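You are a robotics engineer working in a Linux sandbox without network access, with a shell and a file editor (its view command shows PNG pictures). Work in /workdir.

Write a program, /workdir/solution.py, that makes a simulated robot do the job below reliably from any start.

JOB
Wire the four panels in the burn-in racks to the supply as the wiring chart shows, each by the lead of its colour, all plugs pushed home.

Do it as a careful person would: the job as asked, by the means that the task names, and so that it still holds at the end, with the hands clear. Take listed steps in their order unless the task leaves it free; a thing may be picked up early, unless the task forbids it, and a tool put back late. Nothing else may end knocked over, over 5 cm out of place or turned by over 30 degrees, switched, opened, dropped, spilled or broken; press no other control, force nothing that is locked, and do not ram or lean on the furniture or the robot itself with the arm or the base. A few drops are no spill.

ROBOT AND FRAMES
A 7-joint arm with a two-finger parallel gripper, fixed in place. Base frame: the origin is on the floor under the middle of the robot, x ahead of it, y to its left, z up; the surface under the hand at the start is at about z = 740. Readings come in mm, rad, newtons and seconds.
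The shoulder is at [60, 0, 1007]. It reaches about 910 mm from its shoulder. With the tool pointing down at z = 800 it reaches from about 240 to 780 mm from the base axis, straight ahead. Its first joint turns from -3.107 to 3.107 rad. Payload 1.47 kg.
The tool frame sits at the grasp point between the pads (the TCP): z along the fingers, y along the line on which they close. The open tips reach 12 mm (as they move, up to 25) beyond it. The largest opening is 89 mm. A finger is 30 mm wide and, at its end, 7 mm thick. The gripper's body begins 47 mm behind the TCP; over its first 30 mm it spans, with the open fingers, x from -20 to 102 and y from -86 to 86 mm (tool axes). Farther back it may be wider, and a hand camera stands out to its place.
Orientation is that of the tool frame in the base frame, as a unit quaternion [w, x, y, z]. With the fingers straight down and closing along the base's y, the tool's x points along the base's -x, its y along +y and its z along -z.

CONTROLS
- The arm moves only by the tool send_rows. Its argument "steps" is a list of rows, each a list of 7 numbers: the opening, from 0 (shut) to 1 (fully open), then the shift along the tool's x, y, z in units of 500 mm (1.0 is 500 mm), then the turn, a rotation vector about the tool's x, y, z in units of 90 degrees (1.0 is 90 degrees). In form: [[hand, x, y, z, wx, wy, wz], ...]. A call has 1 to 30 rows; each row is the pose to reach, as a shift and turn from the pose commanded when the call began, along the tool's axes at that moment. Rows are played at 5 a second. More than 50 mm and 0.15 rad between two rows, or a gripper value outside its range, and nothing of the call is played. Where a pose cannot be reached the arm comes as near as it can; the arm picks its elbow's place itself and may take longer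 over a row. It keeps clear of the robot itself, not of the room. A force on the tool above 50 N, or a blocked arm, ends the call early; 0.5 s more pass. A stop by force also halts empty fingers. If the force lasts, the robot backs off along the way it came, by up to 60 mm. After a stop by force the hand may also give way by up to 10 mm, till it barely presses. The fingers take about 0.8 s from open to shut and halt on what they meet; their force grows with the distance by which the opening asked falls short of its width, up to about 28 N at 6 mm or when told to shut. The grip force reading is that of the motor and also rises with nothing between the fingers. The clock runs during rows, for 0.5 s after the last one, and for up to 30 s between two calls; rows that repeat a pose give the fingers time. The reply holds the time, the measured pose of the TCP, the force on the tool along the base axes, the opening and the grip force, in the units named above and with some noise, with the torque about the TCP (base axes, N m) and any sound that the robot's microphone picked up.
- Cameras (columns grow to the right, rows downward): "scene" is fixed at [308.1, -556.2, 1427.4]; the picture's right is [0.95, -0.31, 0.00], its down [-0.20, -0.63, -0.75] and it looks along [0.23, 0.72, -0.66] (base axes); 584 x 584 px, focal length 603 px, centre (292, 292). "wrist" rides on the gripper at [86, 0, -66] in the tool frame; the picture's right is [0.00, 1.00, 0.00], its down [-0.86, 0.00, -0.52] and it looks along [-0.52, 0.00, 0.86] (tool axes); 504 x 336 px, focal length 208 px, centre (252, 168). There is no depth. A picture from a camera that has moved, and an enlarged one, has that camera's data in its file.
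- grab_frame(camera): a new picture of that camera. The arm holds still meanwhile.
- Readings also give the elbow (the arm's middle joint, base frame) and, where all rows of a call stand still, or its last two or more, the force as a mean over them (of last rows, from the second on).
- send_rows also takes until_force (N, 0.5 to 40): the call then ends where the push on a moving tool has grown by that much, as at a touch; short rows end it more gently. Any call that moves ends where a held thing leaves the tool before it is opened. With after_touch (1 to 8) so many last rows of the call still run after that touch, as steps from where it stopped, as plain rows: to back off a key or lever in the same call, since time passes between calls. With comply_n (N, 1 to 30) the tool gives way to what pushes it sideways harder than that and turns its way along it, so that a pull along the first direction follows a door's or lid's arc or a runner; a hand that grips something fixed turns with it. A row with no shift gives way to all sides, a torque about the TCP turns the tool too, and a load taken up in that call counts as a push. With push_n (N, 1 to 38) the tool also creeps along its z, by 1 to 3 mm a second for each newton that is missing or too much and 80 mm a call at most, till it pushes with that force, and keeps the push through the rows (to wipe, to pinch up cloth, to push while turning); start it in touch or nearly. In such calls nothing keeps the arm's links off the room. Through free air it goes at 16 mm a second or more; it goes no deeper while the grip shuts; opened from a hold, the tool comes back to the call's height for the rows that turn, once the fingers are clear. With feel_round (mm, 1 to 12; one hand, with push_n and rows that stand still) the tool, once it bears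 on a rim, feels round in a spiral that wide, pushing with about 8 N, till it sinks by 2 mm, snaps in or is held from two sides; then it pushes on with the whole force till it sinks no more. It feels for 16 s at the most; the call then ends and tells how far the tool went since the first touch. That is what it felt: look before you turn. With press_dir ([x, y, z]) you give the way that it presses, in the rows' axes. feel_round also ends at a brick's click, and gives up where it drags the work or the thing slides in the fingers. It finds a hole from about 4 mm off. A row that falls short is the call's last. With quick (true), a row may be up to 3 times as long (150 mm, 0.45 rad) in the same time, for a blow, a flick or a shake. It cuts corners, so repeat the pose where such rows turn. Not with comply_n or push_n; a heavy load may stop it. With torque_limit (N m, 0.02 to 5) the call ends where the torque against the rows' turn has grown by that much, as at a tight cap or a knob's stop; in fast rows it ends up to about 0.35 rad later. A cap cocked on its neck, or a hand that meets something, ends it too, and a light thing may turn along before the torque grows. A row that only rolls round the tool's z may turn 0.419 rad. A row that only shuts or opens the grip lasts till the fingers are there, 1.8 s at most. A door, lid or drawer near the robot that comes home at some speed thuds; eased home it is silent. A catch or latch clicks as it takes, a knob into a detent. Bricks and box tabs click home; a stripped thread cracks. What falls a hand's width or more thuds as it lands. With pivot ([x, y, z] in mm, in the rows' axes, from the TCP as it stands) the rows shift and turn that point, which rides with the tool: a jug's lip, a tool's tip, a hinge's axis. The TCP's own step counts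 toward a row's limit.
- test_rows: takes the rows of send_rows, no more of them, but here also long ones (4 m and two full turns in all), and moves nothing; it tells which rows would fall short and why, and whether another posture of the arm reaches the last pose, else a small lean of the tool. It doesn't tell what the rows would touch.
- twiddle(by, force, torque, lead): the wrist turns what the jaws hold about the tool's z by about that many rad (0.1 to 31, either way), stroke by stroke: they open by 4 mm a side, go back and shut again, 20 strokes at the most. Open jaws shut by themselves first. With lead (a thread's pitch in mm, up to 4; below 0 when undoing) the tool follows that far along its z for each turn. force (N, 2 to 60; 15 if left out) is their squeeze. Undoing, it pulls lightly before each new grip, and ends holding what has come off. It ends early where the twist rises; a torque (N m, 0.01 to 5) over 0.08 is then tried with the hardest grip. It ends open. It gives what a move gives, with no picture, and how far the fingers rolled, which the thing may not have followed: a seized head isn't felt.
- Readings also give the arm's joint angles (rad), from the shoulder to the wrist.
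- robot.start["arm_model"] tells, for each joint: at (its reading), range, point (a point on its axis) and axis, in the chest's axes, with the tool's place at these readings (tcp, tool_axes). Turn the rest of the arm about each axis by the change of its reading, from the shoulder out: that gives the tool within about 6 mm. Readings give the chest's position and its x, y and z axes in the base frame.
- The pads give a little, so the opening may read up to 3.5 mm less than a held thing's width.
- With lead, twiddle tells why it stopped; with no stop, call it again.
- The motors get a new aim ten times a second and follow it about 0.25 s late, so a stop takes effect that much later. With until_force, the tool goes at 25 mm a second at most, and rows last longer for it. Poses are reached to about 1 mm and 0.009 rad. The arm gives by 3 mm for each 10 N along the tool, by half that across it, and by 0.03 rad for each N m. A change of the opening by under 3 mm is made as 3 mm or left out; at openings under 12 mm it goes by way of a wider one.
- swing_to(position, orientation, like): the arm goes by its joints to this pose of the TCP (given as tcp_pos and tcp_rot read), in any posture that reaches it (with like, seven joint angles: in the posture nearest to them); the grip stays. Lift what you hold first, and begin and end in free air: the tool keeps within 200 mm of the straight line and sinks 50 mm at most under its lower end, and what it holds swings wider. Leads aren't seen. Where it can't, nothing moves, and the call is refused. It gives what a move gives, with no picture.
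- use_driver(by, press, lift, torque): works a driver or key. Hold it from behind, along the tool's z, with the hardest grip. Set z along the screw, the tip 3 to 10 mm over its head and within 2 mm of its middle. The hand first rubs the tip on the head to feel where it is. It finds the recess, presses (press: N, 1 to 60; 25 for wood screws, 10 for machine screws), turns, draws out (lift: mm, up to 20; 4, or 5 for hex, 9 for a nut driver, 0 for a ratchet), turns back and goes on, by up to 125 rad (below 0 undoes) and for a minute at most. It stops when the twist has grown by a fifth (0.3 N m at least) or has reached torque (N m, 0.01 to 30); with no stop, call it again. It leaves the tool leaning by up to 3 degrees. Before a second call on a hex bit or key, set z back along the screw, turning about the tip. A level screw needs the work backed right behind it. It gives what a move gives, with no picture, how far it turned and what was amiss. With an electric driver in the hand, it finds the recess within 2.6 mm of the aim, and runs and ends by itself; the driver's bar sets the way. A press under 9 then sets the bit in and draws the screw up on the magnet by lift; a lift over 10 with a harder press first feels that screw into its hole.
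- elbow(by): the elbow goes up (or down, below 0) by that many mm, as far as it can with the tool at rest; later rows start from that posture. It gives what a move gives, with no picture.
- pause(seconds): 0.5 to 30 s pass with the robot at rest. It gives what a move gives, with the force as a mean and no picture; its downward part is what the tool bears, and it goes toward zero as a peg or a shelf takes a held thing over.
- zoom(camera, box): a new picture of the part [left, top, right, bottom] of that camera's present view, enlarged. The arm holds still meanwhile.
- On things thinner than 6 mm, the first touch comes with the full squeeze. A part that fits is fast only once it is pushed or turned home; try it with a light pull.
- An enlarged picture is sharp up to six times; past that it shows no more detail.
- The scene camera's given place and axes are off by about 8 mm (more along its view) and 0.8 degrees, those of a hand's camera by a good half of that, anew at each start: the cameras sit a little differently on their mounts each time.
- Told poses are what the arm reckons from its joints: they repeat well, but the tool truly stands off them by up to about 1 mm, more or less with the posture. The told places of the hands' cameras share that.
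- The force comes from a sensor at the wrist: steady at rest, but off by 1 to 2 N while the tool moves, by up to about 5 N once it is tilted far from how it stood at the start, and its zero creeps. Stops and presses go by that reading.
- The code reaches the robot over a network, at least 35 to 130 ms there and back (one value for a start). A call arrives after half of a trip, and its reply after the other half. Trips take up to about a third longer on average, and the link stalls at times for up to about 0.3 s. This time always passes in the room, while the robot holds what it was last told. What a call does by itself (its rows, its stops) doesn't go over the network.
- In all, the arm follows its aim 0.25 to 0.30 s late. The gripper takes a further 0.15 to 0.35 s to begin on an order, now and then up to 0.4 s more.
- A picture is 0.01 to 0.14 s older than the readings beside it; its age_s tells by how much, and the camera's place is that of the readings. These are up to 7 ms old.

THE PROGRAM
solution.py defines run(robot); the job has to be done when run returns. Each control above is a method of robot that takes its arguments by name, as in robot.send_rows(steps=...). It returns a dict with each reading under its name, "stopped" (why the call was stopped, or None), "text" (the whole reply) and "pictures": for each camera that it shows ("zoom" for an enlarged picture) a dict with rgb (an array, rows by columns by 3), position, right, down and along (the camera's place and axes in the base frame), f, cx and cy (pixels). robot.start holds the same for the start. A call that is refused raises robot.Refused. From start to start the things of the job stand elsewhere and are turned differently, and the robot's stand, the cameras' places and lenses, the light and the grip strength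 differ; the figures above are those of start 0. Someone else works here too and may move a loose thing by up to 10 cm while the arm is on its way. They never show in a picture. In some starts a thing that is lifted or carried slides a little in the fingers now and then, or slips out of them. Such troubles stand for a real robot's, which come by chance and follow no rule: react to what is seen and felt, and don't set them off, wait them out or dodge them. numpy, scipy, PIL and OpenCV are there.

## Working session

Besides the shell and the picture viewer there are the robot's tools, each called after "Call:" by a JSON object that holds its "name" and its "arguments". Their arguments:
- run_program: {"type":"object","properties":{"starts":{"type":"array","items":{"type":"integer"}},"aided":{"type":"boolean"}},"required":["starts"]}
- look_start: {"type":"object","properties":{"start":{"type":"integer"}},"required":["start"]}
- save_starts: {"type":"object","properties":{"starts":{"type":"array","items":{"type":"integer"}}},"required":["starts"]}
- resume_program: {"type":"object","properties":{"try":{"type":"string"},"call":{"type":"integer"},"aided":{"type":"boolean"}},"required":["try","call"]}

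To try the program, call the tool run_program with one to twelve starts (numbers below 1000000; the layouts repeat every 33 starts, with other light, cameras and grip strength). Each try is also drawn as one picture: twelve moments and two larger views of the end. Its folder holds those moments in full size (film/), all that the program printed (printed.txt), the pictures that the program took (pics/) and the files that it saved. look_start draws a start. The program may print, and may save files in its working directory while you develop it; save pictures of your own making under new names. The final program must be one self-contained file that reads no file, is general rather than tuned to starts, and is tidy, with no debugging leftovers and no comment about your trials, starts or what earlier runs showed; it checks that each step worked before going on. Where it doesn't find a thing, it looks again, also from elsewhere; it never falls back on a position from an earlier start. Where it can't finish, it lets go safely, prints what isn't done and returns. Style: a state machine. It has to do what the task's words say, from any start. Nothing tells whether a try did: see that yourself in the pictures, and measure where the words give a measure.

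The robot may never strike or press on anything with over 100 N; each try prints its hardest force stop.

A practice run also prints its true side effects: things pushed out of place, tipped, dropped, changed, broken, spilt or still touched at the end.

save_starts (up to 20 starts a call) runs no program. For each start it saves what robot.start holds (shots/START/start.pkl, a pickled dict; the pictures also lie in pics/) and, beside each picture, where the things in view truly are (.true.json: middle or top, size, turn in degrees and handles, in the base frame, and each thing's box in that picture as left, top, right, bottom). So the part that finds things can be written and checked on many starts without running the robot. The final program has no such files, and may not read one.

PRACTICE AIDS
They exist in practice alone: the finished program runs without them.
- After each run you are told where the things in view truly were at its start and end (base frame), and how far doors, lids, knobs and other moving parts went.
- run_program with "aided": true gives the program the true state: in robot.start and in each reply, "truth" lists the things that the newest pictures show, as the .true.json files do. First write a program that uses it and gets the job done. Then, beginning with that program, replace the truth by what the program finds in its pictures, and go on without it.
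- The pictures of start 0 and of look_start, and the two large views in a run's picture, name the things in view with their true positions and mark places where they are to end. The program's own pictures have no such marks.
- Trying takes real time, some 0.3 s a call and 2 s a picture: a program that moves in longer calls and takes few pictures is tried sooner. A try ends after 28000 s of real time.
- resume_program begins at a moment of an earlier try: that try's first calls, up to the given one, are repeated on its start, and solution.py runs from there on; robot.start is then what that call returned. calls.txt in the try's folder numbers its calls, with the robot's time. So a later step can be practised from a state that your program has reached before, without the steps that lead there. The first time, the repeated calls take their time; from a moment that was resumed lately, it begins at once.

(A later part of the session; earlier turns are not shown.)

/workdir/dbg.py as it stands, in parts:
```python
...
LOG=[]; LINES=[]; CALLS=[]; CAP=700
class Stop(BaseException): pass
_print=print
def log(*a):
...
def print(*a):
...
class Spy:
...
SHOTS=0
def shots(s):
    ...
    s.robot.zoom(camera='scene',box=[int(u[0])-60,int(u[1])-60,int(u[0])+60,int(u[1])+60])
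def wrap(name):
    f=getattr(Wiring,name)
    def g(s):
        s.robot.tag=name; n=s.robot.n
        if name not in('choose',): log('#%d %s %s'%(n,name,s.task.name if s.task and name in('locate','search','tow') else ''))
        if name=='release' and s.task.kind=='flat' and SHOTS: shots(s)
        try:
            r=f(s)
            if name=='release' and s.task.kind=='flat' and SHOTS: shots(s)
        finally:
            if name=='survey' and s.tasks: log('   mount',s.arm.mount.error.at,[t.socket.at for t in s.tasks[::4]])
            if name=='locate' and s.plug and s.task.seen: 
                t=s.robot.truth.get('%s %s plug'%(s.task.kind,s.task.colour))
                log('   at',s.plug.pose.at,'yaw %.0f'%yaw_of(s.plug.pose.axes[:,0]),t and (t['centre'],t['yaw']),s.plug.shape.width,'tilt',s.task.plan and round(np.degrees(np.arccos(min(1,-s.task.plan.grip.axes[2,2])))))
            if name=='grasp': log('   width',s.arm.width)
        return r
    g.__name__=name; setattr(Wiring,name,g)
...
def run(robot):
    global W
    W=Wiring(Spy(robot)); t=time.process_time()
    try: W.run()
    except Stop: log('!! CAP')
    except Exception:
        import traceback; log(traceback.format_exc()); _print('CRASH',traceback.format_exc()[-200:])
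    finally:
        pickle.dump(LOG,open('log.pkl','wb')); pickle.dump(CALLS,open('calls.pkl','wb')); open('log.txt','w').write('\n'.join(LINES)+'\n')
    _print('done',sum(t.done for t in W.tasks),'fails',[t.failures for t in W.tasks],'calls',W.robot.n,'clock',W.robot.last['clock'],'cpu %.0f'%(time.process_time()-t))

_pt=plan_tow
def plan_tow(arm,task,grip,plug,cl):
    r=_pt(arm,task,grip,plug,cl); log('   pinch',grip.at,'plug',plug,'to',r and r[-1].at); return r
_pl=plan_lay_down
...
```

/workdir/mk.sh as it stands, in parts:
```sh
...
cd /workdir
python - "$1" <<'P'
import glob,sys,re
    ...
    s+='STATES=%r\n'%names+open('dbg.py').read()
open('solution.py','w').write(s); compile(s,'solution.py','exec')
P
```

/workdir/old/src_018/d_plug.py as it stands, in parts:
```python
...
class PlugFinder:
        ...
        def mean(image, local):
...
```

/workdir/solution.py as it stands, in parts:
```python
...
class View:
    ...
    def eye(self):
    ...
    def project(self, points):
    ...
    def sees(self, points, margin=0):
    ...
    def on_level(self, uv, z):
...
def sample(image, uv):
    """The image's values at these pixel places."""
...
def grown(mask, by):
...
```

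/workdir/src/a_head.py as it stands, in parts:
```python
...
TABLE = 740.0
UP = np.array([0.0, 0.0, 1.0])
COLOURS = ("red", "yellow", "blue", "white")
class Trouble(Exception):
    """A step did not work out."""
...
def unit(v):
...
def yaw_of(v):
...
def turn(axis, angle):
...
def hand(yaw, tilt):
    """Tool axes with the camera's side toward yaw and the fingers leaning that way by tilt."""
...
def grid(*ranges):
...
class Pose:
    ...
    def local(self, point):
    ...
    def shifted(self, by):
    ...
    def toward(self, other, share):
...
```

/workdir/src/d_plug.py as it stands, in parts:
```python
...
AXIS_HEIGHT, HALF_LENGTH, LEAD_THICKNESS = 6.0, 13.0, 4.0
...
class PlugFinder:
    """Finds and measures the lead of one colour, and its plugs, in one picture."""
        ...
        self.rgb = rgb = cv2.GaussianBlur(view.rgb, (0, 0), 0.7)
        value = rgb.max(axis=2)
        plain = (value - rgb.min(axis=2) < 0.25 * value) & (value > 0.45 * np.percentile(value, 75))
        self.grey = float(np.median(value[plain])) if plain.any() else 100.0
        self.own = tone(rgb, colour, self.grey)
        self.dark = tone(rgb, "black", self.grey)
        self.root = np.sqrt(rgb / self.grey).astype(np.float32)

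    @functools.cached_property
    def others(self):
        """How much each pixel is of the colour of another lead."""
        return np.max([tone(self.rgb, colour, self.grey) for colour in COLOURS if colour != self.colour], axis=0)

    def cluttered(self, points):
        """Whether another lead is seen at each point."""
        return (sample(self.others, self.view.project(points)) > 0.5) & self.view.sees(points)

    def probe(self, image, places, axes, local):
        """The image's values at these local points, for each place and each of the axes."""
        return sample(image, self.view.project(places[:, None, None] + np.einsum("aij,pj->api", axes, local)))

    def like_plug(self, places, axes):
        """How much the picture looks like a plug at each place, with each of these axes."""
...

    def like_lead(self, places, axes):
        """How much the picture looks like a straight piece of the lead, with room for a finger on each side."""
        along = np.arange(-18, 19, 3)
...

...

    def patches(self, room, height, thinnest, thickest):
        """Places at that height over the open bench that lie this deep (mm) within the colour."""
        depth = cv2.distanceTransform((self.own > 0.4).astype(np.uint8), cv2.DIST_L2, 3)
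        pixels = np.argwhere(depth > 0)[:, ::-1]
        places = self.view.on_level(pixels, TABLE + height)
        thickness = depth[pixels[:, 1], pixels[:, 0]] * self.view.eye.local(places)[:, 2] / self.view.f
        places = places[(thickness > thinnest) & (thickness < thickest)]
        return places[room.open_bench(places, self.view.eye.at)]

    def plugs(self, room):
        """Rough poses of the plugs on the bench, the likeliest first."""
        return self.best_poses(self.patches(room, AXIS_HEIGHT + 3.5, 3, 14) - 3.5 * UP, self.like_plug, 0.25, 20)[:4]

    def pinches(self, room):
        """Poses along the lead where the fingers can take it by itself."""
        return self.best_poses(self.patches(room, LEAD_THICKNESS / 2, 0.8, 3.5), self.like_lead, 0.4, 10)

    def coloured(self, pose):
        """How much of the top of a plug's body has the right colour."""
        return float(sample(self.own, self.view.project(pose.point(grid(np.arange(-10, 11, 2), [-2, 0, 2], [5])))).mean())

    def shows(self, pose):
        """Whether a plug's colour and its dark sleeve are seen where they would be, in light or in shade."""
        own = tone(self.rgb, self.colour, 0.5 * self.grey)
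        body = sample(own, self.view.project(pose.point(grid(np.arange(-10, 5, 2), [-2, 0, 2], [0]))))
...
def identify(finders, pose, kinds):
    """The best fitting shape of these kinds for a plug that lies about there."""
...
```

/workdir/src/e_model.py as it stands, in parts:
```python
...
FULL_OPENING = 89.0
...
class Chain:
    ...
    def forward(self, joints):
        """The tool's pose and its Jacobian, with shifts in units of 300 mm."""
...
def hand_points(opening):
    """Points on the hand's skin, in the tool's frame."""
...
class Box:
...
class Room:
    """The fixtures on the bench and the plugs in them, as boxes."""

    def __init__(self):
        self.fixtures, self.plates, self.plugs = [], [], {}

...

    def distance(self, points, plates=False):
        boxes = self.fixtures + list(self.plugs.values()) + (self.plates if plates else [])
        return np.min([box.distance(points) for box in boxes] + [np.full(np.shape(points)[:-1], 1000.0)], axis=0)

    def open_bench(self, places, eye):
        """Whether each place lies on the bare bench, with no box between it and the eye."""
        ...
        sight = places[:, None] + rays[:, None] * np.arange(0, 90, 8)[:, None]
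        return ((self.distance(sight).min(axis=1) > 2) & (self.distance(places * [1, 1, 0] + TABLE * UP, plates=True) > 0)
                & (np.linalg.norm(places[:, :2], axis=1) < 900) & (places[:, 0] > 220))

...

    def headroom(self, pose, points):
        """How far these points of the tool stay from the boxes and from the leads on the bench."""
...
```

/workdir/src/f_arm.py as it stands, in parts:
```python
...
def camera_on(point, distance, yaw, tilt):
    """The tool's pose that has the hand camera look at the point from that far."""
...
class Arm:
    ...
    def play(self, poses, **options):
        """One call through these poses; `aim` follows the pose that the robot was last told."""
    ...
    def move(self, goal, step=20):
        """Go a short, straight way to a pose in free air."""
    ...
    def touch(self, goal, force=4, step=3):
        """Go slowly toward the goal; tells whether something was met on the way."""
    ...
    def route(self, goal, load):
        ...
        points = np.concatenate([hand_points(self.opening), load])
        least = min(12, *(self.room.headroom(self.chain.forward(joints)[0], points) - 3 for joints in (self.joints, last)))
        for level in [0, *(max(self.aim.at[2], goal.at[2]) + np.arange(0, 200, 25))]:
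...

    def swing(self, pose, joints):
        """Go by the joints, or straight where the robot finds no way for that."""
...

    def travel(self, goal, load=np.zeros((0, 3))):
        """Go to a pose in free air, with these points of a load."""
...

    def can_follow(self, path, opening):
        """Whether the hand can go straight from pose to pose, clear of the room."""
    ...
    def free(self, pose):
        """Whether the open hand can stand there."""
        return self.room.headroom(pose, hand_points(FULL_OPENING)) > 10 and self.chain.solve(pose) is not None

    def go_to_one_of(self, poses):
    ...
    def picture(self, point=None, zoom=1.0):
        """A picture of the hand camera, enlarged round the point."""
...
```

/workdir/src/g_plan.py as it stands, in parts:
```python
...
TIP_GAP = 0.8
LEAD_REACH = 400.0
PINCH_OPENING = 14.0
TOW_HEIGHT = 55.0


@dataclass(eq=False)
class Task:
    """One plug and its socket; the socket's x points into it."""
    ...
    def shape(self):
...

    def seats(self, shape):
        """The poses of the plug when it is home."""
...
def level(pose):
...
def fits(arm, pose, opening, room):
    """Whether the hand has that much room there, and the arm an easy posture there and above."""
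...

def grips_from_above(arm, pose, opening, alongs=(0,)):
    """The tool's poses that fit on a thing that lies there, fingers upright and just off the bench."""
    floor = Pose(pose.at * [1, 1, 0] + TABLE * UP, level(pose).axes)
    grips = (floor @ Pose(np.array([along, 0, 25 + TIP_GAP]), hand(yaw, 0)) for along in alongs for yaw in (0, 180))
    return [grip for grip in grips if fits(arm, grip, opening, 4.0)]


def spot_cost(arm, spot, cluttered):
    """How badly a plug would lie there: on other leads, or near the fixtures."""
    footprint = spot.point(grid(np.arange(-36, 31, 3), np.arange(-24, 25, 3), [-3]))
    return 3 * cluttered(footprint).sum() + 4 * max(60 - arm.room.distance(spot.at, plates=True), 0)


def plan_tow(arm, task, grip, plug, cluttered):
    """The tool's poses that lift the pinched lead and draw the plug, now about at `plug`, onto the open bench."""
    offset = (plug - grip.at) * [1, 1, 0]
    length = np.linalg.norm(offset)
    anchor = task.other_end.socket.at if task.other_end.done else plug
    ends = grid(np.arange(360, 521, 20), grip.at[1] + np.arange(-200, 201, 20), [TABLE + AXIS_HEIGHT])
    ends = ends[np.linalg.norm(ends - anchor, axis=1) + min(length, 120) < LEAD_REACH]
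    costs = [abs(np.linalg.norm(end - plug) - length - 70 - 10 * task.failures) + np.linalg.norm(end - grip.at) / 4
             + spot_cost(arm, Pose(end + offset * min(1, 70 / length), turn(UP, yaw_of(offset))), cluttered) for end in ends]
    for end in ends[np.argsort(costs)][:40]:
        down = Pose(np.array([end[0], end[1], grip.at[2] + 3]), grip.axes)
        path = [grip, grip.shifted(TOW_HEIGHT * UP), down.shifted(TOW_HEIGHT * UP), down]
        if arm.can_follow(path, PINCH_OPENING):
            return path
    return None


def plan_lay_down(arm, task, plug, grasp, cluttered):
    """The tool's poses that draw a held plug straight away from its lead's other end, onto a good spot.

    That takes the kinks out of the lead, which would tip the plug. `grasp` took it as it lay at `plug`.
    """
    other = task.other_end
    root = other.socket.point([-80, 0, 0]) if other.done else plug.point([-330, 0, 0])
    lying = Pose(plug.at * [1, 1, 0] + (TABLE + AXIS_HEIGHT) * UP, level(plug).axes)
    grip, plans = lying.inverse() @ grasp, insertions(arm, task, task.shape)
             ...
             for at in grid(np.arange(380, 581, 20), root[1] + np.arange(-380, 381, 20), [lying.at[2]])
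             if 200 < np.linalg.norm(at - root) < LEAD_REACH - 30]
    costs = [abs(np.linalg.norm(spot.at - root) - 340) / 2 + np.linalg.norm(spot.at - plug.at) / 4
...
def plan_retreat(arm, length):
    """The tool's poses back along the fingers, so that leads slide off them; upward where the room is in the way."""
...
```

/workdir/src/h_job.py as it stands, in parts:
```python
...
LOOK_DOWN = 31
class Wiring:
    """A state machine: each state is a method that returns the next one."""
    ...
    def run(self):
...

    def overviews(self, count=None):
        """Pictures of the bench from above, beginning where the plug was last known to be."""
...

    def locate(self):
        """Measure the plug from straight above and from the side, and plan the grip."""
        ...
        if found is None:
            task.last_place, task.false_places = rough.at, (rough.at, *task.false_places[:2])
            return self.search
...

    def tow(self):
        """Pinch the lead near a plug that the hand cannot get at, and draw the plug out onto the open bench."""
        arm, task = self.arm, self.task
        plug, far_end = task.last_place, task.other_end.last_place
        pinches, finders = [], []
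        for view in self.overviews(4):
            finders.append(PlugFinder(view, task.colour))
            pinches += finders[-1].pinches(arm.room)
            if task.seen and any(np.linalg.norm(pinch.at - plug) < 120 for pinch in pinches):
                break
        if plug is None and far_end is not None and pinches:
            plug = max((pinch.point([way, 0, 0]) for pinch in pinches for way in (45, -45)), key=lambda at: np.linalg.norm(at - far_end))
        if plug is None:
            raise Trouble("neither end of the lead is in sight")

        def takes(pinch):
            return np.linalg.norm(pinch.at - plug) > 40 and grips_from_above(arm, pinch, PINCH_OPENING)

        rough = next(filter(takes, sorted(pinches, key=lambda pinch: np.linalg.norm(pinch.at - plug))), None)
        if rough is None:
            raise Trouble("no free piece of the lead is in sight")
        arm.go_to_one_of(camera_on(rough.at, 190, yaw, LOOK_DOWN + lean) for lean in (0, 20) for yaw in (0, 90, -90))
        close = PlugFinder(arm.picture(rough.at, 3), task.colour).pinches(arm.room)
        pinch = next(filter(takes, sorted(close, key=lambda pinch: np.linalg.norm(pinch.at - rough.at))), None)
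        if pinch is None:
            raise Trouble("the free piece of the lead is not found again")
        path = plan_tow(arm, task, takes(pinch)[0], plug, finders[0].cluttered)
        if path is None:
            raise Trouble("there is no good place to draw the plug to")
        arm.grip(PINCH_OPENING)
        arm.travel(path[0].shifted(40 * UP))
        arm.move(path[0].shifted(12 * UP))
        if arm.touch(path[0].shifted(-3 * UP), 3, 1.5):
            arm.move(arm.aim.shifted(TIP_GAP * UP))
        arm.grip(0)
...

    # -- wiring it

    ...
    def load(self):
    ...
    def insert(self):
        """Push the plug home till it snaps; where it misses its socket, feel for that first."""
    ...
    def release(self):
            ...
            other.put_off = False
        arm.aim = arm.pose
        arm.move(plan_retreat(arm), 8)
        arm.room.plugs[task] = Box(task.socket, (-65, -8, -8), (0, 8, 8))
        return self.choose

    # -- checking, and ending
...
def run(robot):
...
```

```bash
cd /workdir; cp -r src old/src_022; python - <<'E'
def sub(p,a,b,n=1):
    s=open(p).read(); assert s.count(a)>=1,(p,a); open(p,'w').write(s.replace(a,b,n))
def between(p,a,b,new):
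    s=open(p).read(); i=s.index(a); j=s.index(b,i) if b else len(s); open(p,'w').write(s[:i]+new+s[j:])

# ---- plugs and leads
p='src/d_plug.py'
between(p,'    def like_lead','    def coloured','''    def patches(self, room, height, thinnest, thickest):
        """Places at that height over the open bench that lie this deep (mm) within the colour."""
        depth = cv2.distanceTransform((self.own > 0.4).astype(np.uint8), cv2.DIST_L2, 3)
        pixels = np.argwhere(depth > 0)[:, ::-1]
        places = self.view.on_level(pixels, TABLE + height)
        thickness = depth[pixels[:, 1], pixels[:, 0]] * self.view.eye.local(places)[:, 2] / self.view.f
        places = thinned(places[(thickness > thinnest) & (thickness < thickest)], 1.5)
        return places[room.open_bench(places, self.view.eye.at)]

    def plugs(self, room):
        """Rough poses of the plugs on the bench, the likeliest first."""
        places = self.patches(room, AXIS_HEIGHT + 3.5, 3, 14) - 3.5 * UP
        if not len(places):
            return []
        axes = np.array([turn(UP, yaw) for yaw in range(0, 360, 8)])
        scores = np.concatenate([self.like_plug(places[k:k + 200], axes) for k in range(0, len(places), 200)])
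        found = []
        while scores.max() > 0.25 and len(found) < 4:
            k, a = np.unravel_index(scores.argmax(), scores.shape)
            found.append(Pose(places[k], axes[a]))
            scores[np.linalg.norm(places - places[k], axis=1) < 20] = 0
        return found

''')
sub(p,'''    def cluttered(self, points):''','''    @functools.cached_property
    def thin(self):
        """How much each pixel is of the colour, in something no thicker than a lead."""
        size = int(9 * self.view.f / (self.view.eye.at[2] - TABLE))
        return self.own * ~grown(cv2.erode(self.own, np.ones((size, size))) > 0.4, size * 0.7 + 1)

    def cluttered(self, points):''')
s=open(p).read()
s+='''

# ---------------------------------------------------------------- leads

def lead_points(finders, room):
    """Points on a lead, clear of the fixtures, that pictures from several places agree on."""
    first, *others = finders
    pixels = np.argwhere(first.thin > 0.6)[:, ::-1]
    if not len(pixels):
        return np.zeros((0, 3))
    places = np.array([first.view.on_level(pixels, TABLE + height) for height in range(-4, 120, 2)])
    agree = np.min([sample(other.thin, other.view.project(places)) * other.view.sees(places) for other in others], axis=0)
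    best = ndimage.gaussian_filter1d(agree, 1.5, axis=0).argmax(axis=0), np.arange(len(pixels))
    places = thinned(places[best][agree[best] > 0.5], 2)
    return places[room.distance(places, plates=True) > 3]


def find_pinches(own, others):
    """Poses along a lead where it runs straight and the fingers can take it by itself."""
    everything, found = np.concatenate([own, others]), []
    for point in thinned(own, 8):
        near = own[np.linalg.norm(own - point, axis=1) < 20]
        middle = near.mean(axis=0)
        pose = Pose(middle, turn(UP, yaw_of(np.linalg.svd(near - middle, full_matrices=False)[2][0])))
        along, across, above = pose.local(everything).T
        between = (np.abs(along) < 20) & (np.abs(across) < 15) & (above > -16)
        stray = (np.abs(across) > 6) | (np.arange(len(everything)) >= len(own))
        if np.ptp(pose.local(near)[:, 0]) > 27 and (between & stray).sum() < 3:
            found.append(pose)
    return found
'''
open(p,'w').write(s)
sub('src/a_head.py','''@dataclass
class Pose''','''def thinned(points, spacing):
    """One point for each cube of that size."""
    return points[np.unique(np.round(points / spacing), axis=0, return_index=True)[1]]


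@dataclass
class Pose''')

# ---- room
p='src/e_model.py'
sub(p,'''"""The fixtures on the bench and the plugs in them, as boxes."""''','''"""The fixtures on the bench, the plugs in them and the space that their leads may take, as boxes."""''')
sub(p,"self.fixtures, self.plates, self.plugs = [], [], {}","self.fixtures, self.plates, self.plugs, self.leads = [], [], {}, []")
sub(p,'''    def distance(self, points, plates=False):
        boxes = self.fixtures + list(self.plugs.values()) + (self.plates if plates else [])
''','''    def add_plug(self, name, socket, toward):
        """A plug in its socket, with a lead that arches from it down toward that place."""
        self.plugs[name] = Box(socket, (-65, -8, -8), (0, 8, 8))
        ends = np.array([socket.point([-55, 0, 0]), toward])
        self.leads.append(Box(Pose(np.zeros(3), np.eye(3)), ends.min(axis=0) - [50, 25, 100], ends.max(axis=0) + 25))

    def distance(self, points, more=()):
        """From each point to the nearest fixture or plug, or to one of these further boxes."""
        boxes = [*self.fixtures, *self.plugs.values(), *more]
''')
sub(p,'''(self.distance(places * [1, 1, 0] + TABLE * UP, plates=True) > 0)''','''(self.distance(places * [1, 1, 0] + TABLE * UP, self.plates) > 2)''')
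between(p,'    def headroom',None,'''    def headroom(self, pose, points, more=()):
        """How far these points of the tool stay from the boxes and from the leads on the bench."""
        return min(self.distance(pose.point(points), more).min(), pose.point(points)[:, 2].min() - TABLE - 15)
''')
sub('src/d_plug.py','room.distance(places, plates=True) > 3','room.distance(places, room.plates) > 3')
sub('src/g_plan.py','arm.room.distance(spot.at, plates=True)','arm.room.distance(spot.at, arm.room.plates)')

# ---- arm
p='src/f_arm.py'
between(p,"        least = min(12, *(self.room.headroom","    def swing",'''        ends = [self.chain.forward(joints)[0] for joints in (self.joints, last)]
        least = min(12, *(self.room.headroom(end, points) - 3 for end in ends))
        leads = [box for box in self.room.leads if all(box.distance(end.point(points)).min() > least for end in ends)]
        for boxes, rise in itertools.product((leads, []), [-1000, *range(0, 200, 25)]):
            hops = self.hops(goal, last, max(self.aim.at[2], goal.at[2]) + rise)
            if all(self.room.headroom(self.chain.forward(joints)[0], points, boxes) >= least
                   for a, b in zip([self.joints] + hops, hops) for joints in np.linspace(a, b, 10)[1:]):
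                return hops
        return None

''')
sub(p,"return self.room.headroom(pose, hand_points(FULL_OPENING)) > 10 and","return self.room.headroom(pose, hand_points(FULL_OPENING), self.room.leads) > 10 and")
sub(p,'''    def can_follow''','''    def slip_out(self, path):
        """Follow the path gently; where a lead holds the hand back, give way and shake it off."""
        for _ in range(5):
            if not self.play(path[:30], until_force=3.5)["stopped"]:
                return
            reached = int(np.argmin([np.linalg.norm(pose.at - self.pose.at) for pose in path]))
            path = path[max(reached - 2, 0):]
            self.play([path[0].shifted(side * path[0].axes[:, 1]) for side in (0, 5, -5, 5, -5, 0)])
        raise Trouble("a lead holds the hand back")

    def can_follow''')

# ---- plans
p='src/g_plan.py'
sub(p,'''LEAD_REACH = 400.0
PINCH_OPENING = 14.0
TOW_HEIGHT = 55.0
''','''LEAD_LENGTH = 540.0
PINCH_OPENING = 16.0
''')
sub(p,"LEAD_REACH - 30","LEAD_LENGTH - 170")
between(p,'def grips_from_above','def spot_cost','''def grips_from_above(arm, pose, opening, alongs=(0,)):
    """The tool's poses that fit on a thing there, fingers upright and past it or just off the bench."""
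    tips = Pose(np.array([*pose.at[:2], max(pose.at[2] - 14, TABLE + TIP_GAP)]), level(pose).axes)
    grips = (tips @ Pose(np.array([along, 0, 25]), hand(yaw, 0)) for along in alongs for yaw in (0, 180))
    return [grip for grip in grips if fits(arm, grip, opening, 4.0)]


''')
between(p,'def plan_tow','def plan_lay_down','''def plan_tow(arm, task, grip, plug, cluttered):
    """The tool's poses that lift a pinched lead and draw its plug, now about at `plug`, onto the open bench.

    Also gives the place where the plug will come to lie.
    """
    length, other = np.linalg.norm((plug - grip.at)[:2]), task.other_end
    anchor = other.socket.at if other.done else grip.at
    tether = max(LEAD_LENGTH - 1.2 * length - 110, np.linalg.norm(grip.at - anchor) + 5)
    ends = grid(np.arange(340, 541, 20), grip.at[1] + np.arange(-240, 241, 20), [TABLE + 28])
    ends = ends[(np.linalg.norm(ends - anchor, axis=1) < tether) & (np.linalg.norm(ends - plug, axis=1) > length + 50)]
    spots = [Pose(end + length * unit(plug - end), turn(UP, yaw_of(plug - end))) for end in ends]
    spots = [Pose(spot.at * [1, 1, 0] + (TABLE + AXIS_HEIGHT) * UP, spot.axes) for spot in spots]
    costs = [np.linalg.norm(end - grip.at) / 3 + max(spot.at[0] - 520, 0) + spot_cost(arm, spot, cluttered)
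             for end, spot in zip(ends, spots)]
    for k in np.argsort(costs)[:40]:
        down = Pose(ends[k], grip.axes)
        height = max(grip.at[2] + 30, TABLE + 25 + np.clip(length, 55, 130))
        path = [grip.toward(down, share) for share in (0, 0.15, 0.6, 1)]
        path[1:3] = [pose.shifted((height - pose.at[2]) * UP) for pose in path[1:3]]
        if arm.can_follow(path, PINCH_OPENING):
            return path, spots[k].at
    raise Trouble("there is no good place to draw the plug to")


''')

# ---- job
p='src/h_job.py'
between(p,'    def overviews','    def locate','''    def overviews(self):
        """Pictures of the bench from above, beginning where the plug was last known to be."""
        arm, middle, known = self.arm, self.supply.at[1], self.task.last_place
        spots = [(500, middle + side) for side in (0, 230, -230)]
        spots += [(x, middle + side) for x, sides in ((620, (-160, 160)), (480, (-420, 420))) for side in sides]
        if known is not None:
            spots.insert(0, (np.clip(known[0], 470, 560), known[1]))
        for x, y in spots:
            spot = np.array([x, y + 12 * (self.task.failures % 3), TABLE])
            if self.task.within_reach(spot, 200):
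                arm.go_to_one_of(camera_on(spot - [90, 0, 0], far, 0, tilt) for far in (400, 350) for tilt in (25, 10, 40, -5))
                yield arm.picture(spot, 1.6)

    def search(self):
        """Look over the bench, noting every plug that is still to be wired; failing that, note where the lead ends."""
        task, lead = self.task, np.zeros((0, 3))
        for view in self.overviews():
            for colour in COLOURS:
                self.note_plugs(view, [end for end in self.tasks if end.colour == colour and not end.done])
            if task.seen:
                return self.locate
            finder = PlugFinder(view, task.colour)
            places = finder.patches(self.arm.room, LEAD_THICKNESS / 2, 0.8, 3.5)
            lead = np.concatenate([lead, [place for place in places if task.within_reach(place)] or lead[:0]])
        if task.last_place is None:
            if len(lead) < 20:
                raise Trouble(f"the {task.colour} lead is not in sight")
            start = lead.mean(axis=0) if task.other_end.last_place is None else task.other_end.last_place
            task.last_place = lead[np.argsort(np.linalg.norm(lead - start, axis=1))[-5]]
        return self.tow

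    def note_plugs(self, view, ends):
        if all(task.seen for task in ends):
            return
        for pose in PlugFinder(view, ends[0].colour).plugs(self.arm.room):
            known = [task.seen.at for task in ends if task.seen] + [place for task in ends for place in task.false_places]
            if ends[0].within_reach(pose.at) and all(np.linalg.norm(place - pose.at) > 15 for place in known):
                plug = identify([PlugFinder(self.arm.picture(pose.at, 5), ends[0].colour)], pose, [task.kind for task in ends])
                for task in ends:
                    if plug.sure and task.kind == plug.shape.kind and not task.seen:
                        task.seen = plug.pose

''')
sub(p,"task.last_place, task.false_places = rough.at, (rough.at, *task.false_places[:2])","task.false_places = (rough.at, *task.false_places[:2])")
between(p,'    def tow','    # -- wiring it','''    def tow(self):
        """Pinch the lead near a plug that the hand cannot get at, and draw the plug out onto the open bench."""
        arm, task = self.arm, self.task
        plug, task.last_place, task.seen, task.false_places = task.last_place, None, None, ()
        inward = np.sign(self.supply.at[1] - plug[1])
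        spot = np.array([np.clip(plug[0] - 40, 440, self.supply.at[0] - 70), plug[1] + 60 * inward, TABLE])
        views = []
        for shift in ([0, 0, 0], [-100, 0, 0], [0, 100 * inward, 0]):
            arm.go_to_one_of(camera_on(spot + shift - [back, 0, 0], far, 0, tilt)
                             for back in (0, 40) for far in (320, 370) for tilt in (LOOK_DOWN, 45, 15))
            views.append(arm.picture(spot, 1.4))
        leads = {colour: lead_points([PlugFinder(view, colour) for view in views], arm.room) for colour in COLOURS}
        pinches = find_pinches(leads.pop(task.colour), np.concatenate(list(leads.values())))
        pinches = sorted((pinch for pinch in pinches if np.linalg.norm(pinch.at - plug) > 40),
                         key=lambda pinch: abs(np.linalg.norm(pinch.at - plug) - 20 * (task.failures % 4)))
        grip = next((grip for pinch in pinches for grip in grips_from_above(arm, pinch, PINCH_OPENING)), None)
        if grip is None:
            raise Trouble("no free piece of the lead is in sight")
        path, place = plan_tow(arm, task, grip, plug, PlugFinder(views[1], task.colour).cluttered)
        arm.grip(PINCH_OPENING)
        arm.travel(grip.shifted(45 * UP))
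        if arm.touch(grip.shifted(-2 * UP), 4, 4):
            arm.move(arm.aim.shifted(TIP_GAP * UP))
        arm.grip(0)
        if arm.width < 0.8:
            raise Trouble("the fingers missed the lead")
        if any(arm.touch(pose, 4, 15) for pose in path[1:]):
            raise Trouble("the lead does not come freely")
        task.failures, task.last_place = task.failures + 1, place
        arm.grip(24)
        arm.slip_out(plan_retreat(arm, 70))
        return self.search

''')
sub(p,'''        arm.aim = arm.pose
        arm.move(plan_retreat(arm), 8)
        arm.room.plugs[task] = Box(task.socket, (-65, -8, -8), (0, 8, 8))
''','''        arm.aim = arm.pose
        path = plan_retreat(arm, 80 if task.kind == "round" else 130)
        arm.room.add_plug(task, task.socket, (task.other_end if task.kind == "flat" else task).socket.point([-80, 0, 0]))
        arm.slip_out(path)
''')
sub('src/g_plan.py','''    def seats(self''','''    def within_reach(self, place, more=0.0):
        """Whether the plug can be there, or that near, with the lead's other end in its socket."""
        other = self.other_end
        return not other.done or np.linalg.norm(place - other.socket.at) < LEAD_LENGTH + more

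    def seats(self''')

# ---- dev harness
p='dbg.py'
sub(p,"r=_pt(arm,task,grip,plug,cl); log('   pinch',grip.at,'plug',plug,'to',r and r[-1].at); return r","log('   pinch',grip.at,'plug',plug); r=_pt(arm,task,grip,plug,cl); log('   to',r[0][-1].at,r[1]); return r")
sub(p,"        if name=='release' and s.task.kind=='flat' and SHOTS: shots(s)\n        try:","        snap(s,name)\n        try:")
sub(p,"def wrap(name):",'''import io
SNAPS={}
def _ids():
    g=globals(); return {k:v for k,v in g.items() if isinstance(v,type) and v.__module__==Pose.__module__ or k in('ROUND','FLAT','FLAT_ON_EDGE')}
def snap(s,name):
    ids={id(v):k for k,v in _ids().items()}; ids[id(s.robot)]='robot'
    class P(pickle.Pickler):
        def persistent_id(_,o): return ids.get(id(o))
    d=dict(s.__dict__)
    if d.get('bench') is not None: d['bench']=d['bench'].view, d['bench'].colour
    if s.held is None and name!='grasp': d['bench']=None
    b=io.BytesIO(); P(b).dump(d); SNAPS.setdefault(s.robot.n,(name,b.getvalue()))
def unsnap(spy,path,n):
    z=pickle.load(open(path+'/snaps.pkl','rb')); name,b=z[n]; ids=dict(_ids(),robot=spy); spy.start=z['start']; spy.n=n
    class U(pickle.Unpickler):
        def persistent_load(_,k): return ids[k]
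    w=Wiring(spy); w.__dict__.update(U(io.BytesIO(b)).load())
    if w.bench is not None: w.bench=PlugFinder(*w.bench)
    return w,name
def wrap(name):''')
sub(p,'''    W=Wiring(Spy(robot)); t=time.process_time()
    try: W.run()''','''    global CAP
    t=time.process_time()
    if RESUME:
        W,name=unsnap(Spy(robot),*RESUME[:2]); CAP=RESUME[1]+RESUME[2]; first=[getattr(W,name)]; survey=W.survey
        def once():
            del W.__dict__['survey']; HOOK(W); return first[0]
        once.__name__='resume'; W.survey=once
    else: W=Wiring(Spy(robot))
    SNAPS['start']=W.robot.start
    try: W.run()''')
sub(p,"pickle.dump(LOG,open('log.pkl','wb'));","pickle.dump(LOG,open('log.pkl','wb')); pickle.dump(SNAPS,open('snaps.pkl','wb'));")
sub(p,"class Stop","RESUME=None; HOOK=lambda W:None\nclass Stop")
sub('mk.sh','python - "$1"','python - "$@"')
sub('mk.sh',"open('solution.py','w')","    if sys.argv[2:]: s+='\\nRESUME=(%r,%s,%s)\\n'%('/workdir/runs/'+sys.argv[2],sys.argv[3],sys.argv[4])\nopen('solution.py','w')")
E
./mk.sh dev; python -m pyflakes solution.py 2>&1 | head; python t15.py 2>&1 | tail -12; df -h /workdir | tail -1; du -sh runs
```

```text
python3.13: No module named pyflakes
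0 0 A ['55:0.0 60:0.0 50:0.0 45:0.0', '55:0.0 60:0.0 50:0.0 65:0.0'] [500. 426. 746.] 103 3 0.8s
0 0 B ['55:0.0 60:0.0 50:0.0 65:0.0', '55:0.0 60:0.0 50:0.0 65:0.0'] [500. 522. 746.] 103 3 0.5s
0 0 D ['55:0.0 60:0.0 50:0.0 65:0.0', '55:0.3 60:0.3 50:0.3 65:0.1'] [ 500. -166.  746.] -103 3 0.6s
0 0 C ['65:0.0 60:0.0 65:0.0', '55:0.4 60:0.4 50:0.3 65:0.2'] [ 500. -262.  746.] -103 3 0.3s
50 0 A ['35:0.0 30:0.0', '55:0.0 50:0.0 45:0.0 40:0.0'] [520. 426. 746.] 108 3 2.0s
50 0 B ['55:0.0 50:0.0 45:0.0 40:0.0', '55:0.0 60:0.0 50:0.0 65:0.0'] [560. 522. 746.] 101 3 0.5s
50 0 D ['55:0.0 60:0.0 50:0.0 65:0.0', '55:0.3 60:0.2 50:0.3 65:0.1'] [ 520. -166.  746.] -108 3 0.7s
50 0 C ['65:0.0 65:0.0', '55:0.4 60:0.3 50:0.4 65:0.1'] [ 520. -262.  746.] -108 3 0.4s
0 -50 A ['55:0.0 60:0.0 50:0.0 65:0.0', '55:0.0 60:0.0 50:0.0 65:0.0'] [500. 376. 746.] 103 3 0.8s
0 -50 B ['55:0.0 60:0.0 50:0.0 65:0.0', '55:0.1 60:0.0 50:0.1 65:0.0'] [500. 472. 746.] 103 3 0.4s
0 -50 D ['55:0.0 60:0.0 50:0.0 65:0.0', '55:0.2 60:0.2 50:0.2 65:0.1'] [ 500. -216.  746.] -103 3 0.6s
0 -50 C ['65:0.0 60:0.0 65:0.0', '55:0.3 60:0.3 50:0.3 65:0.2'] [ 500. -312.  746.] -103 3 0.3s
/dev/vda        252G  4.2G   78G   6% /
2.8G	runs
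```

Call:
{"name": "run_program", "arguments": {"starts": [0,1,2,4,5,8,9,11], "aided": true}}

```text
start 0: the program ran to its end; ended at 945 s after 700 calls; force stops 0; side effects: burn blue lead a is still touched; burn blue lead is still touched; picture: runs/027_start0/film.png
truly, at the start (base frame, mm): red test lead middle [572.0, 33.0, 742.0]; flat red plug middle [533.0, -225.0, 746.0], turned -122.0 degrees; round red plug middle [609.0, 292.0, 746.0], turned -7.0 degrees; yellow test lead middle [483.0, 270.0, 742.0]; flat yellow plug middle [524.0, 527.0, 746.0], turned -150.0 degrees; round yellow plug middle [442.0, 11.0, 746.0], turned -7.0 degrees; blue test lead middle [481.0, 99.0, 742.0]; flat blue plug middle [430.0, -157.0, 746.0], turned -135.0 degrees; round blue plug middle [532.0, 356.0, 746.0], turned -10.0 degrees; white test lead middle [595.0, 208.0, 743.0]; flat white plug middle [567.0, 464.0, 746.0], turned 15.0 degrees; round white plug middle [677.0, -38.0, 746.0], turned -160.0 degrees
truly, at the end (base frame, mm): red test lead middle [599.0, 24.0, 784.0]; flat red plug middle [685.0, -125.0, 789.0], turned -91.0 degrees; yellow test lead middle [615.0, 284.0, 783.0]; flat yellow plug middle [686.0, 485.0, 790.0], turned 91.0 degrees; blue test lead middle [609.0, -12.0, 789.0]; flat blue plug middle [685.0, -207.0, 795.0], turned 90.0 degrees; white test lead middle [598.0, 248.0, 783.0]; flat white plug middle [686.0, 403.0, 789.0], turned -90.0 degrees; round white plug middle [642.0, 202.0, 780.0], turned -91.0 degrees; wiring chart middle [882.0, 126.0, 908.0], turned -87.0 degrees
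done 6 fails [0, 0, 0, 0, 0, 2, 2, 0] calls 700 clock 944.6 cpu 32

start 1: the program ran to its end; ended at 595 s after 453 calls; force stops 0; side effects: none; picture: runs/027_start1/film.png
truly, at the start (base frame, mm): red test lead middle [425.0, 108.0, 742.0]; flat red plug middle [464.0, -150.0, 746.0], turned -97.0 degrees; round red plug middle [386.0, 368.0, 746.0], turned 10.0 degrees; yellow test lead middle [495.0, 115.0, 742.0]; flat yellow plug middle [495.0, 376.0, 746.0], turned -136.0 degrees; round yellow plug middle [495.0, -147.0, 746.0], turned 1.0 degrees; blue test lead middle [558.0, -59.0, 742.0]; flat blue plug middle [498.0, -312.0, 746.0], turned -102.0 degrees; round blue plug middle [623.0, 195.0, 746.0], turned -12.0 degrees; white test lead middle [557.0, 95.0, 743.0]; flat white plug middle [567.0, 356.0, 746.0], turned -131.0 degrees; round white plug middle [554.0, -167.0, 746.0], turned -22.0 degrees
truly, at the end (base frame, mm): red test lead middle [565.0, -105.0, 786.0]; flat red plug middle [685.0, -175.0, 789.0], turned 90.0 degrees; round red plug middle [642.0, 8.0, 780.0], turned -87.0 degrees; yellow test lead middle [643.0, 247.0, 778.0]; flat yellow plug middle [685.0, 435.0, 789.0], turned 91.0 degrees; round yellow plug middle [642.0, 56.0, 780.0], turned 92.0 degrees; blue test lead middle [620.0, -96.0, 791.0]; flat blue plug middle [685.0, -257.0, 790.0], turned 89.0 degrees; round blue plug middle [642.0, 104.0, 779.0], turned -76.0 degrees; white test lead middle [570.0, 247.0, 782.0]; flat white plug middle [686.0, 353.0, 789.0], turned -89.0 degrees; round white plug middle [642.0, 151.0, 780.0], turned 79.0 degrees
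done 8 fails [0, 0, 0, 2, 0, 0, 0, 1] calls 453 clock 595.1 cpu 21

start 2: the program ran to its end; ended at 912 s after 700 calls; force stops 0; side effects: none; picture: runs/027_start2/film.png
truly, at the start (base frame, mm): red test lead middle [439.0, 38.0, 742.0]; flat red plug middle [447.0, -223.0, 746.0], turned -104.0 degrees; round red plug middle [430.0, 300.0, 746.0], turned 4.0 degrees; yellow test lead middle [474.0, 180.0, 742.0]; flat yellow plug middle [462.0, 439.0, 746.0], turned -102.0 degrees; round yellow plug middle [497.0, -79.0, 746.0], turned 5.0 degrees; blue test lead middle [538.0, 97.0, 743.0]; flat blue plug middle [518.0, -155.0, 746.0], turned -82.0 degrees; round blue plug middle [542.0, 344.0, 746.0], turned 12.0 degrees; white test lead middle [554.0, 182.0, 742.0]; flat white plug middle [550.0, 443.0, 746.0], turned -103.0 degrees; round white plug middle [559.0, -80.0, 746.0], turned 3.0 degrees; terminal block middle [513.0, -568.0, 764.0], turned -90.0 degrees
truly, at the end (base frame, mm): red test lead middle [566.0, -113.0, 785.0]; flat red plug middle [685.0, -175.0, 790.0], turned 91.0 degrees; round red plug middle [642.0, 8.0, 780.0], turned -94.0 degrees; yellow test lead middle [610.0, 248.0, 810.0]; flat yellow plug middle [685.0, 435.0, 789.0], turned 91.0 degrees; round yellow plug middle [642.0, 56.0, 780.0], turned 105.0 degrees; blue test lead middle [622.0, -58.0, 798.0]; flat blue plug middle [686.0, -255.0, 792.0], turned 90.0 degrees; round blue plug middle [642.0, 104.0, 780.0], turned -98.0 degrees; white test lead middle [618.0, 194.0, 785.0]; flat white plug middle [686.0, 353.0, 789.0], turned 90.0 degrees; round white plug middle [642.0, 152.0, 780.0], turned 93.0 degrees; wiring chart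 middle [887.0, 80.0, 908.0], turned -93.0 degrees
done 8 fails [0, 0, 0, 0, 0, 0, 0, 15] calls 700 clock 911.8 cpu 46

start 4: the program ran to its end; ended at 840 s after 700 calls; force stops 0; side effects: none; picture: runs/027_start4/film.png
truly, at the start (base frame, mm): red test lead middle [494.0, -10.0, 743.0]; flat red plug middle [543.0, -266.0, 746.0], turned 102.0 degrees; round red plug middle [454.0, 247.0, 746.0], turned 0.0 degrees; yellow test lead middle [479.0, 66.0, 742.0]; flat yellow plug middle [494.0, 326.0, 746.0], turned -115.0 degrees; round yellow plug middle [471.0, -195.0, 746.0], turned -1.0 degrees; blue test lead middle [520.0, 163.0, 744.0]; flat blue plug middle [550.0, -95.0, 747.0], turned 12.0 degrees; round blue plug middle [517.0, 425.0, 746.0], turned -179.0 degrees; white test lead middle [575.0, 216.0, 742.0]; flat white plug middle [565.0, 476.0, 746.0], turned -116.0 degrees; round white plug middle [585.0, -46.0, 746.0], turned 4.0 degrees
truly, at the end (base frame, mm): red test lead middle [620.0, 22.0, 786.0]; flat red plug middle [686.0, -125.0, 790.0], turned 91.0 degrees; round red plug middle [642.0, 59.0, 780.0], turned -88.0 degrees; yellow test lead middle [614.0, 291.0, 787.0]; flat yellow plug middle [687.0, 484.0, 790.0], turned 90.0 degrees; round yellow plug middle [642.0, 106.0, 780.0], turned 97.0 degrees; blue test lead middle [593.0, -25.0, 791.0]; flat blue plug middle [684.0, -207.0, 790.0], turned 89.0 degrees; round blue plug middle [642.0, 154.0, 780.0], turned 90.0 degrees; white test lead middle [589.0, 233.0, 763.0]; flat white plug middle [696.0, 341.0, 756.0], turned 69.0 degrees; round white plug middle [642.0, 202.0, 780.0], turned 81.0 degrees; wiring chart middle [896.0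, 131.0, 908.0], turned -90.0 degrees
done 7 fails [0, 0, 0, 0, 0, 26, 0, 0] calls 700 clock 840.4 cpu 45

start 5: the program ran to its end; ended at 447 s after 364 calls; force stops 1, the hardest at 50 N; side effects: none; picture: runs/027_start5/film.png
truly, at the start (base frame, mm): red test lead middle [560.0, 0.0, 742.0]; flat red plug middle [601.0, -254.0, 746.0], turned -89.0 degrees; round red plug middle [496.0, 252.0, 746.0], turned 11.0 degrees; yellow test lead middle [506.0, 132.0, 742.0]; flat yellow plug middle [467.0, 389.0, 746.0], turned -116.0 degrees; round yellow plug middle [551.0, -125.0, 746.0], turned 6.0 degrees; blue test lead middle [583.0, 19.0, 744.0]; flat blue plug middle [485.0, -215.0, 746.0], turned 151.0 degrees; round blue plug middle [625.0, 266.0, 746.0], turned 6.0 degrees; white test lead middle [584.0, 189.0, 742.0]; flat white plug middle [558.0, 448.0, 746.0], turned -96.0 degrees; round white plug middle [611.0, -71.0, 746.0], turned 8.0 degrees; terminal block middle [563.0, -518.0, 764.0], turned -90.0 degrees; striped relay middle [615.0, -516.0, 764.0], turned -90.0 degrees; heat sink middle [667.0, -520.0, 775.0], turned -90.0 degrees; pink kitting pad middle [615.0, -568.0, 749.0], turned -90.0 degrees
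truly, at the end (base frame, mm): red test lead middle [660.0, 30.0, 791.0]; flat red plug middle [735.0, -125.0, 790.0], turned 90.0 degrees; round red plug middle [692.0, 59.0, 780.0], turned -92.0 degrees; yellow test lead middle [658.0, 293.0, 793.0]; flat yellow plug middle [735.0, 485.0, 789.0], turned 88.0 degrees; round yellow plug middle [692.0, 106.0, 780.0], turned 96.0 degrees; blue test lead middle [690.0, -26.0, 778.0]; flat blue plug middle [735.0, -207.0, 789.0], turned 89.0 degrees; round blue plug middle [692.0, 154.0, 780.0], turned 90.0 degrees; white test lead middle [654.0, 247.0, 790.0]; flat white plug middle [735.0, 403.0, 789.0], turned 90.0 degrees; round white plug middle [692.0, 202.0, 780.0], turned 91.0 degrees; terminal block middle [563.0, -518.0, 764.0], turned -90.0 degrees; pink kitting pad middle [615.0, -568.0, 749.0], turned -90.0 degrees
done 8 fails [0, 0, 0, 0, 0, 0, 0, 0] calls 364 clock 447.0 cpu 17

start 8: the program ran to its end; ended at 955 s after 700 calls; force stops 0; side effects: none; picture: runs/027_start8/film.png
truly, at the start (base frame, mm): red test lead middle [461.0, 91.0, 742.0]; flat red plug middle [478.0, -169.0, 746.0], turned -102.0 degrees; round red plug middle [443.0, 353.0, 746.0], turned 6.0 degrees; yellow test lead middle [555.0, 288.0, 743.0]; flat yellow plug middle [497.0, 541.0, 746.0], turned -76.0 degrees; round yellow plug middle [614.0, 33.0, 746.0], turned 13.0 degrees; blue test lead middle [563.0, 44.0, 743.0]; flat blue plug middle [542.0, -216.0, 746.0], turned -116.0 degrees; round blue plug middle [585.0, 305.0, 746.0], turned -1.0 degrees; white test lead middle [559.0, 172.0, 743.0]; flat white plug middle [565.0, 431.0, 746.0], turned -122.0 degrees; round white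 plug middle [563.0, -89.0, 746.0], turned -14.0 degrees; wiring chart middle [885.0, 120.0, 908.0], turned -91.0 degrees
truly, at the end (base frame, mm): red test lead middle [570.0, -5.0, 798.0]; flat red plug middle [685.0, -125.0, 789.0], turned 91.0 degrees; round red plug middle [642.0, 58.0, 780.0], turned -87.0 degrees; yellow test lead middle [602.0, 307.0, 791.0]; flat yellow plug middle [686.0, 485.0, 789.0], turned 90.0 degrees; round yellow plug middle [642.0, 106.0, 780.0], turned -92.0 degrees; blue test lead middle [638.0, -32.0, 778.0]; flat blue plug middle [685.0, -206.0, 789.0], turned 90.0 degrees; round blue plug middle [642.0, 154.0, 780.0], turned -90.0 degrees; white test lead middle [531.0, 217.0, 757.0]; flat white plug middle [557.0, 421.0, 747.0], turned -17.0 degrees; round white plug middle [642.0, 201.0, 780.0], turned -89.0 degrees; wiring chart middle [885.0, 120.0, 908.0], turned -91.0 degrees
done 7 fails [1, 4, 0, 5, 0, 17, 0, 1] calls 700 clock 954.7 cpu 38

start 9: the program ran to its end; ended at 932 s after 700 calls; force stops 0; side effects: none; picture: runs/027_start9/film.png
truly, at the start (base frame, mm): red test lead middle [520.0, -35.0, 744.0]; flat red plug middle [455.0, -284.0, 746.0], turned -144.0 degrees; round red plug middle [593.0, 216.0, 746.0], turned -46.0 degrees; yellow test lead middle [485.0, 209.0, 742.0]; flat yellow plug middle [526.0, 466.0, 746.0], turned -150.0 degrees; round yellow plug middle [444.0, -50.0, 746.0], turned -8.0 degrees; blue test lead middle [512.0, 27.0, 742.0]; flat blue plug middle [518.0, -232.0, 746.0], turned -81.0 degrees; round blue plug middle [508.0, 288.0, 746.0], turned 3.0 degrees; white test lead middle [581.0, 166.0, 742.0]; flat white plug middle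 [567.0, 426.0, 746.0], turned 85.0 degrees; round white plug middle [597.0, -96.0, 746.0], turned 5.0 degrees
truly, at the end (base frame, mm): red test lead middle [627.0, -31.0, 791.0]; flat red plug middle [685.0, -175.0, 790.0], turned 90.0 degrees; round red plug middle [642.0, 8.0, 780.0], turned -102.0 degrees; yellow test lead middle [554.0, 213.0, 758.0]; flat yellow plug middle [667.0, 412.0, 774.0], turned 127.0 degrees; round yellow plug middle [642.0, 56.0, 780.0], turned 102.0 degrees; blue test lead middle [617.0, -62.0, 775.0]; flat blue plug middle [685.0, -256.0, 789.0], turned 90.0 degrees; round blue plug middle [642.0, 104.0, 780.0], turned -93.0 degrees; white test lead middle [569.0, 180.0, 753.0]; flat white plug middle [540.0, 396.0, 746.0], turned -50.0 degrees; round white plug middle [642.0, 152.0, 780.0], turned 92.0 degrees; wiring chart middle [891.0, 75.0, 908.0], turned -90.0 degrees
done 6 fails [0, 0, 0, 0, 9, 0, 0, 0] calls 700 clock 932.3 cpu 28

start 11: the program ran to its end; ended at 829 s after 700 calls; force stops 0; side effects: none; picture: runs/027_start11/film.png
truly, at the start (base frame, mm): red test lead middle [418.0, 145.0, 742.0]; flat red plug middle [376.0, -113.0, 746.0], turned -116.0 degrees; round red plug middle [460.0, 403.0, 746.0], turned -7.0 degrees; yellow test lead middle [461.0, 219.0, 742.0]; flat yellow plug middle [487.0, 479.0, 746.0], turned -148.0 degrees; round yellow plug middle [435.0, -42.0, 746.0], turned -4.0 degrees; blue test lead middle [504.0, 91.0, 742.0]; flat blue plug middle [490.0, -169.0, 746.0], turned -129.0 degrees; round blue plug middle [519.0, 353.0, 746.0], turned -2.0 degrees; white test lead middle [587.0, 225.0, 742.0]; flat white plug middle [531.0, 479.0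, 746.0], turned -106.0 degrees; round white plug middle [644.0, -32.0, 746.0], turned 14.0 degrees
truly, at the end (base frame, mm): red test lead middle [592.0, -1.0, 807.0]; flat red plug middle [685.0, -126.0, 790.0], turned -89.0 degrees; round red plug middle [641.0, 59.0, 780.0], turned 85.0 degrees; yellow test lead middle [627.0, 273.0, 804.0]; flat yellow plug middle [687.0, 483.0, 791.0], turned 90.0 degrees; round yellow plug middle [642.0, 106.0, 780.0], turned 95.0 degrees; blue test lead middle [638.0, 18.0, 764.0]; flat blue plug middle [686.0, -184.0, 781.0], turned 5.0 degrees; round blue plug middle [642.0, 153.0, 780.0], turned -83.0 degrees; white test lead middle [603.0, 241.0, 791.0]; flat white plug middle [685.0, 403.0, 789.0], turned -89.0 degrees; round white plug middle [642.0, 202.0, 780.0], turned 90.0 degrees; wiring chart middle [894.0, 130.0, 908.0], turned -90.0 degrees
done 8 fails [0, 0, 2, 0, 0, 0, 0, 18] calls 700 clock 829.4 cpu 44
```

```bash
cd /workdir; cat > sm.py <<'E'
"""sm.py RUN [starts]: short account"""
import sys,glob,re
run=int(sys.argv[1]); ds=sorted(glob.glob(f'runs/{run:03d}_start*'),key=lambda d:int(d.split('start')[1]))
for d in ds:
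    if sys.argv[2:] and d.split('start')[1] not in sys.argv[2:]: continue
    print('==',d.split('start')[1]); cur=''; n=''; seen={}
    for l in open(d+'/log.txt'):
        l=l.rstrip(); out=None
        m=re.match(r'#(\d+) (\w+) ?(.*)',l)
        if m:
            n=m[1]
            if m[3]: cur=re.sub(r' lead to (channel|panel) ','',m[3])
            if m[2] in('tow','lay_down','push_home'): out=m[2].upper()
        elif l.startswith('!!') and 'chart:' not in l or re.search('REFUSED|Traceback|Error|heard (pop|thud)|covered|swing dq|left the|limit|blocked|snag',l): out=re.sub(' +',' ',l.strip())[:130]
        if out:
            k=(cur,re.sub(r'[-\d. ]','',out)); seen[k]=seen.get(k,0)+1
            if seen[k]<3: print(' ',n,cur,out)
    print('   repeats',{k[0]+' '+k[1][-25:]:v for k,v in seen.items() if v>2})
E
python sm.py 27
```

```text
== 0
  243 whiteB !! insert: the plug did not snap in; it stayed 6.6 mm short
  343 whiteB TOW
  446 redC #448 heard pop [0.1, 0.5, -1.2]
  448 redC !! inspect: the blue lead to panel D has come out
  448 redC #505 swing dq [ 0.4 0. -0.4 -0. 0. 0. 0. ] [-0.7 0. 0. 2.4 1.5 0.9 -2.2]
  448 redC !! inspect: the red lead to panel C has come out
  575 blueD TOW
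  620 blueD !! insert: the plug did not snap in; it stayed 4.6 mm short
  649 blueD LAY_DOWN
  688 blueD !! CAP
   repeats {}
== 1
  145 blue2 TOW
  180 blue2 LAY_DOWN
  360 redC LAY_DOWN
  407 redC #442 swing dq [-0.5 -0. 0.5 0. 0. 0. -0. ] [ 0.4 0. -0.9 2.4 -2. -0.4 1.8]
   repeats {}
== 2
  313 redC LAY_DOWN
  363 redC !! inspect: no place to look from can be reached
  385 redC !! inspect: no place to look from can be reached
  697 redC !! CAP
   repeats {'redC acetolookfromcanbereached': 14}
== 4
  221 whiteB TOW
  221 whiteB !! tow: the fingers missed the lead
  287 whiteB TOW
  287 whiteB !! tow: the fingers missed the lead
  396 whiteB !! release: a lead holds the hand back
  410 whiteB #411 heard pop [-0.1, -0.4, -1.2]
  410 whiteB #412 heard thud [-0.1, 0.0, -0.7]
  410 whiteB !! inspect: the white lead to panel B has come out
  410 whiteB !! inspect: no place to look from can be reached
  441 whiteB !! inspect: no place to look from can be reached
  461 whiteB !! locate: no place to look from can be reached
  464 whiteB !! locate: no place to look from can be reached
  690 whiteB !! CAP
   repeats {'whiteB acetolookfromcanbereached': 9}
== 5
  240 whiteB #251 heard snap stopped in row 1: the force on the tool passed its limit at 50 N (the readings are from after the stop); the comma
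   repeats {}
== 8
  49 yellow3 TOW
  126 white1 !! grasp: the fingers closed to 0.0 mm
  177 white1 !! grasp: the fingers closed to 0.0 mm
  197 blue2 !! grasp: the fingers closed to 3.3 mm
  232 white1 TOW
  302 blue2 #306 heard None the held thing left the tool; the commanded pose is now the measured one [-0.6, -0.6, -2.2]
  302 blue2 !! carry: a move ended early: the held thing left the tool; the commanded pose is now the measured one
  314 blue2 !! locate: what lies there does not look like a plug
  346 blue2 TOW
  372 blue2 covered
  378 blue2 TOW
  480 whiteB !! locate: no place to look from can be reached
  525 whiteB !! locate: no place to look from can be reached
  541 redC LAY_DOWN
  648 whiteB !! inspect: no place to look from can be reached
  662 whiteB !! inspect: no place to look from can be reached
  688 whiteB !! CAP
   repeats {'white1 rasp:thefingersclosedtomm': 3, 'whiteB acetolookfromcanbereached': 3}
== 9
  194 yellowA !! insert: the plug did not snap in; it stayed -5.3 mm short
  312 yellowA TOW
  312 yellowA !! tow: the lead does not come freely
  395 yellowA TOW
  395 yellowA !! tow: the lead does not come freely
  694 yellowA !! CAP
   repeats {'yellowA TOW': 9, 'yellowA :theleaddoesnotcomefreely': 8}
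== 11
  122 red4 #124 heard None the held thing left the tool; the commanded pose is now the measured one [4.1, -5.3, 1.6]
  122 red4 !! carry: a move ended early: the held thing left the tool; the commanded pose is now the measured one
  182 red4 #185 heard thud the held thing left the tool; the commanded pose is now the measured one [0.2, -1.4, 0.3]
  182 red4 !! carry: a move ended early: the held thing left the tool; the commanded pose is now the measured one
  349 redC LAY_DOWN
  395 redC #397 heard pop [-0.2, -0.4, 1.1]
  397 redC !! inspect: no place to look from can be reached
  419 redC !! inspect: no place to look from can be reached
  688 redC !! CAP
   repeats {'redC acetolookfromcanbereached': 17}
```

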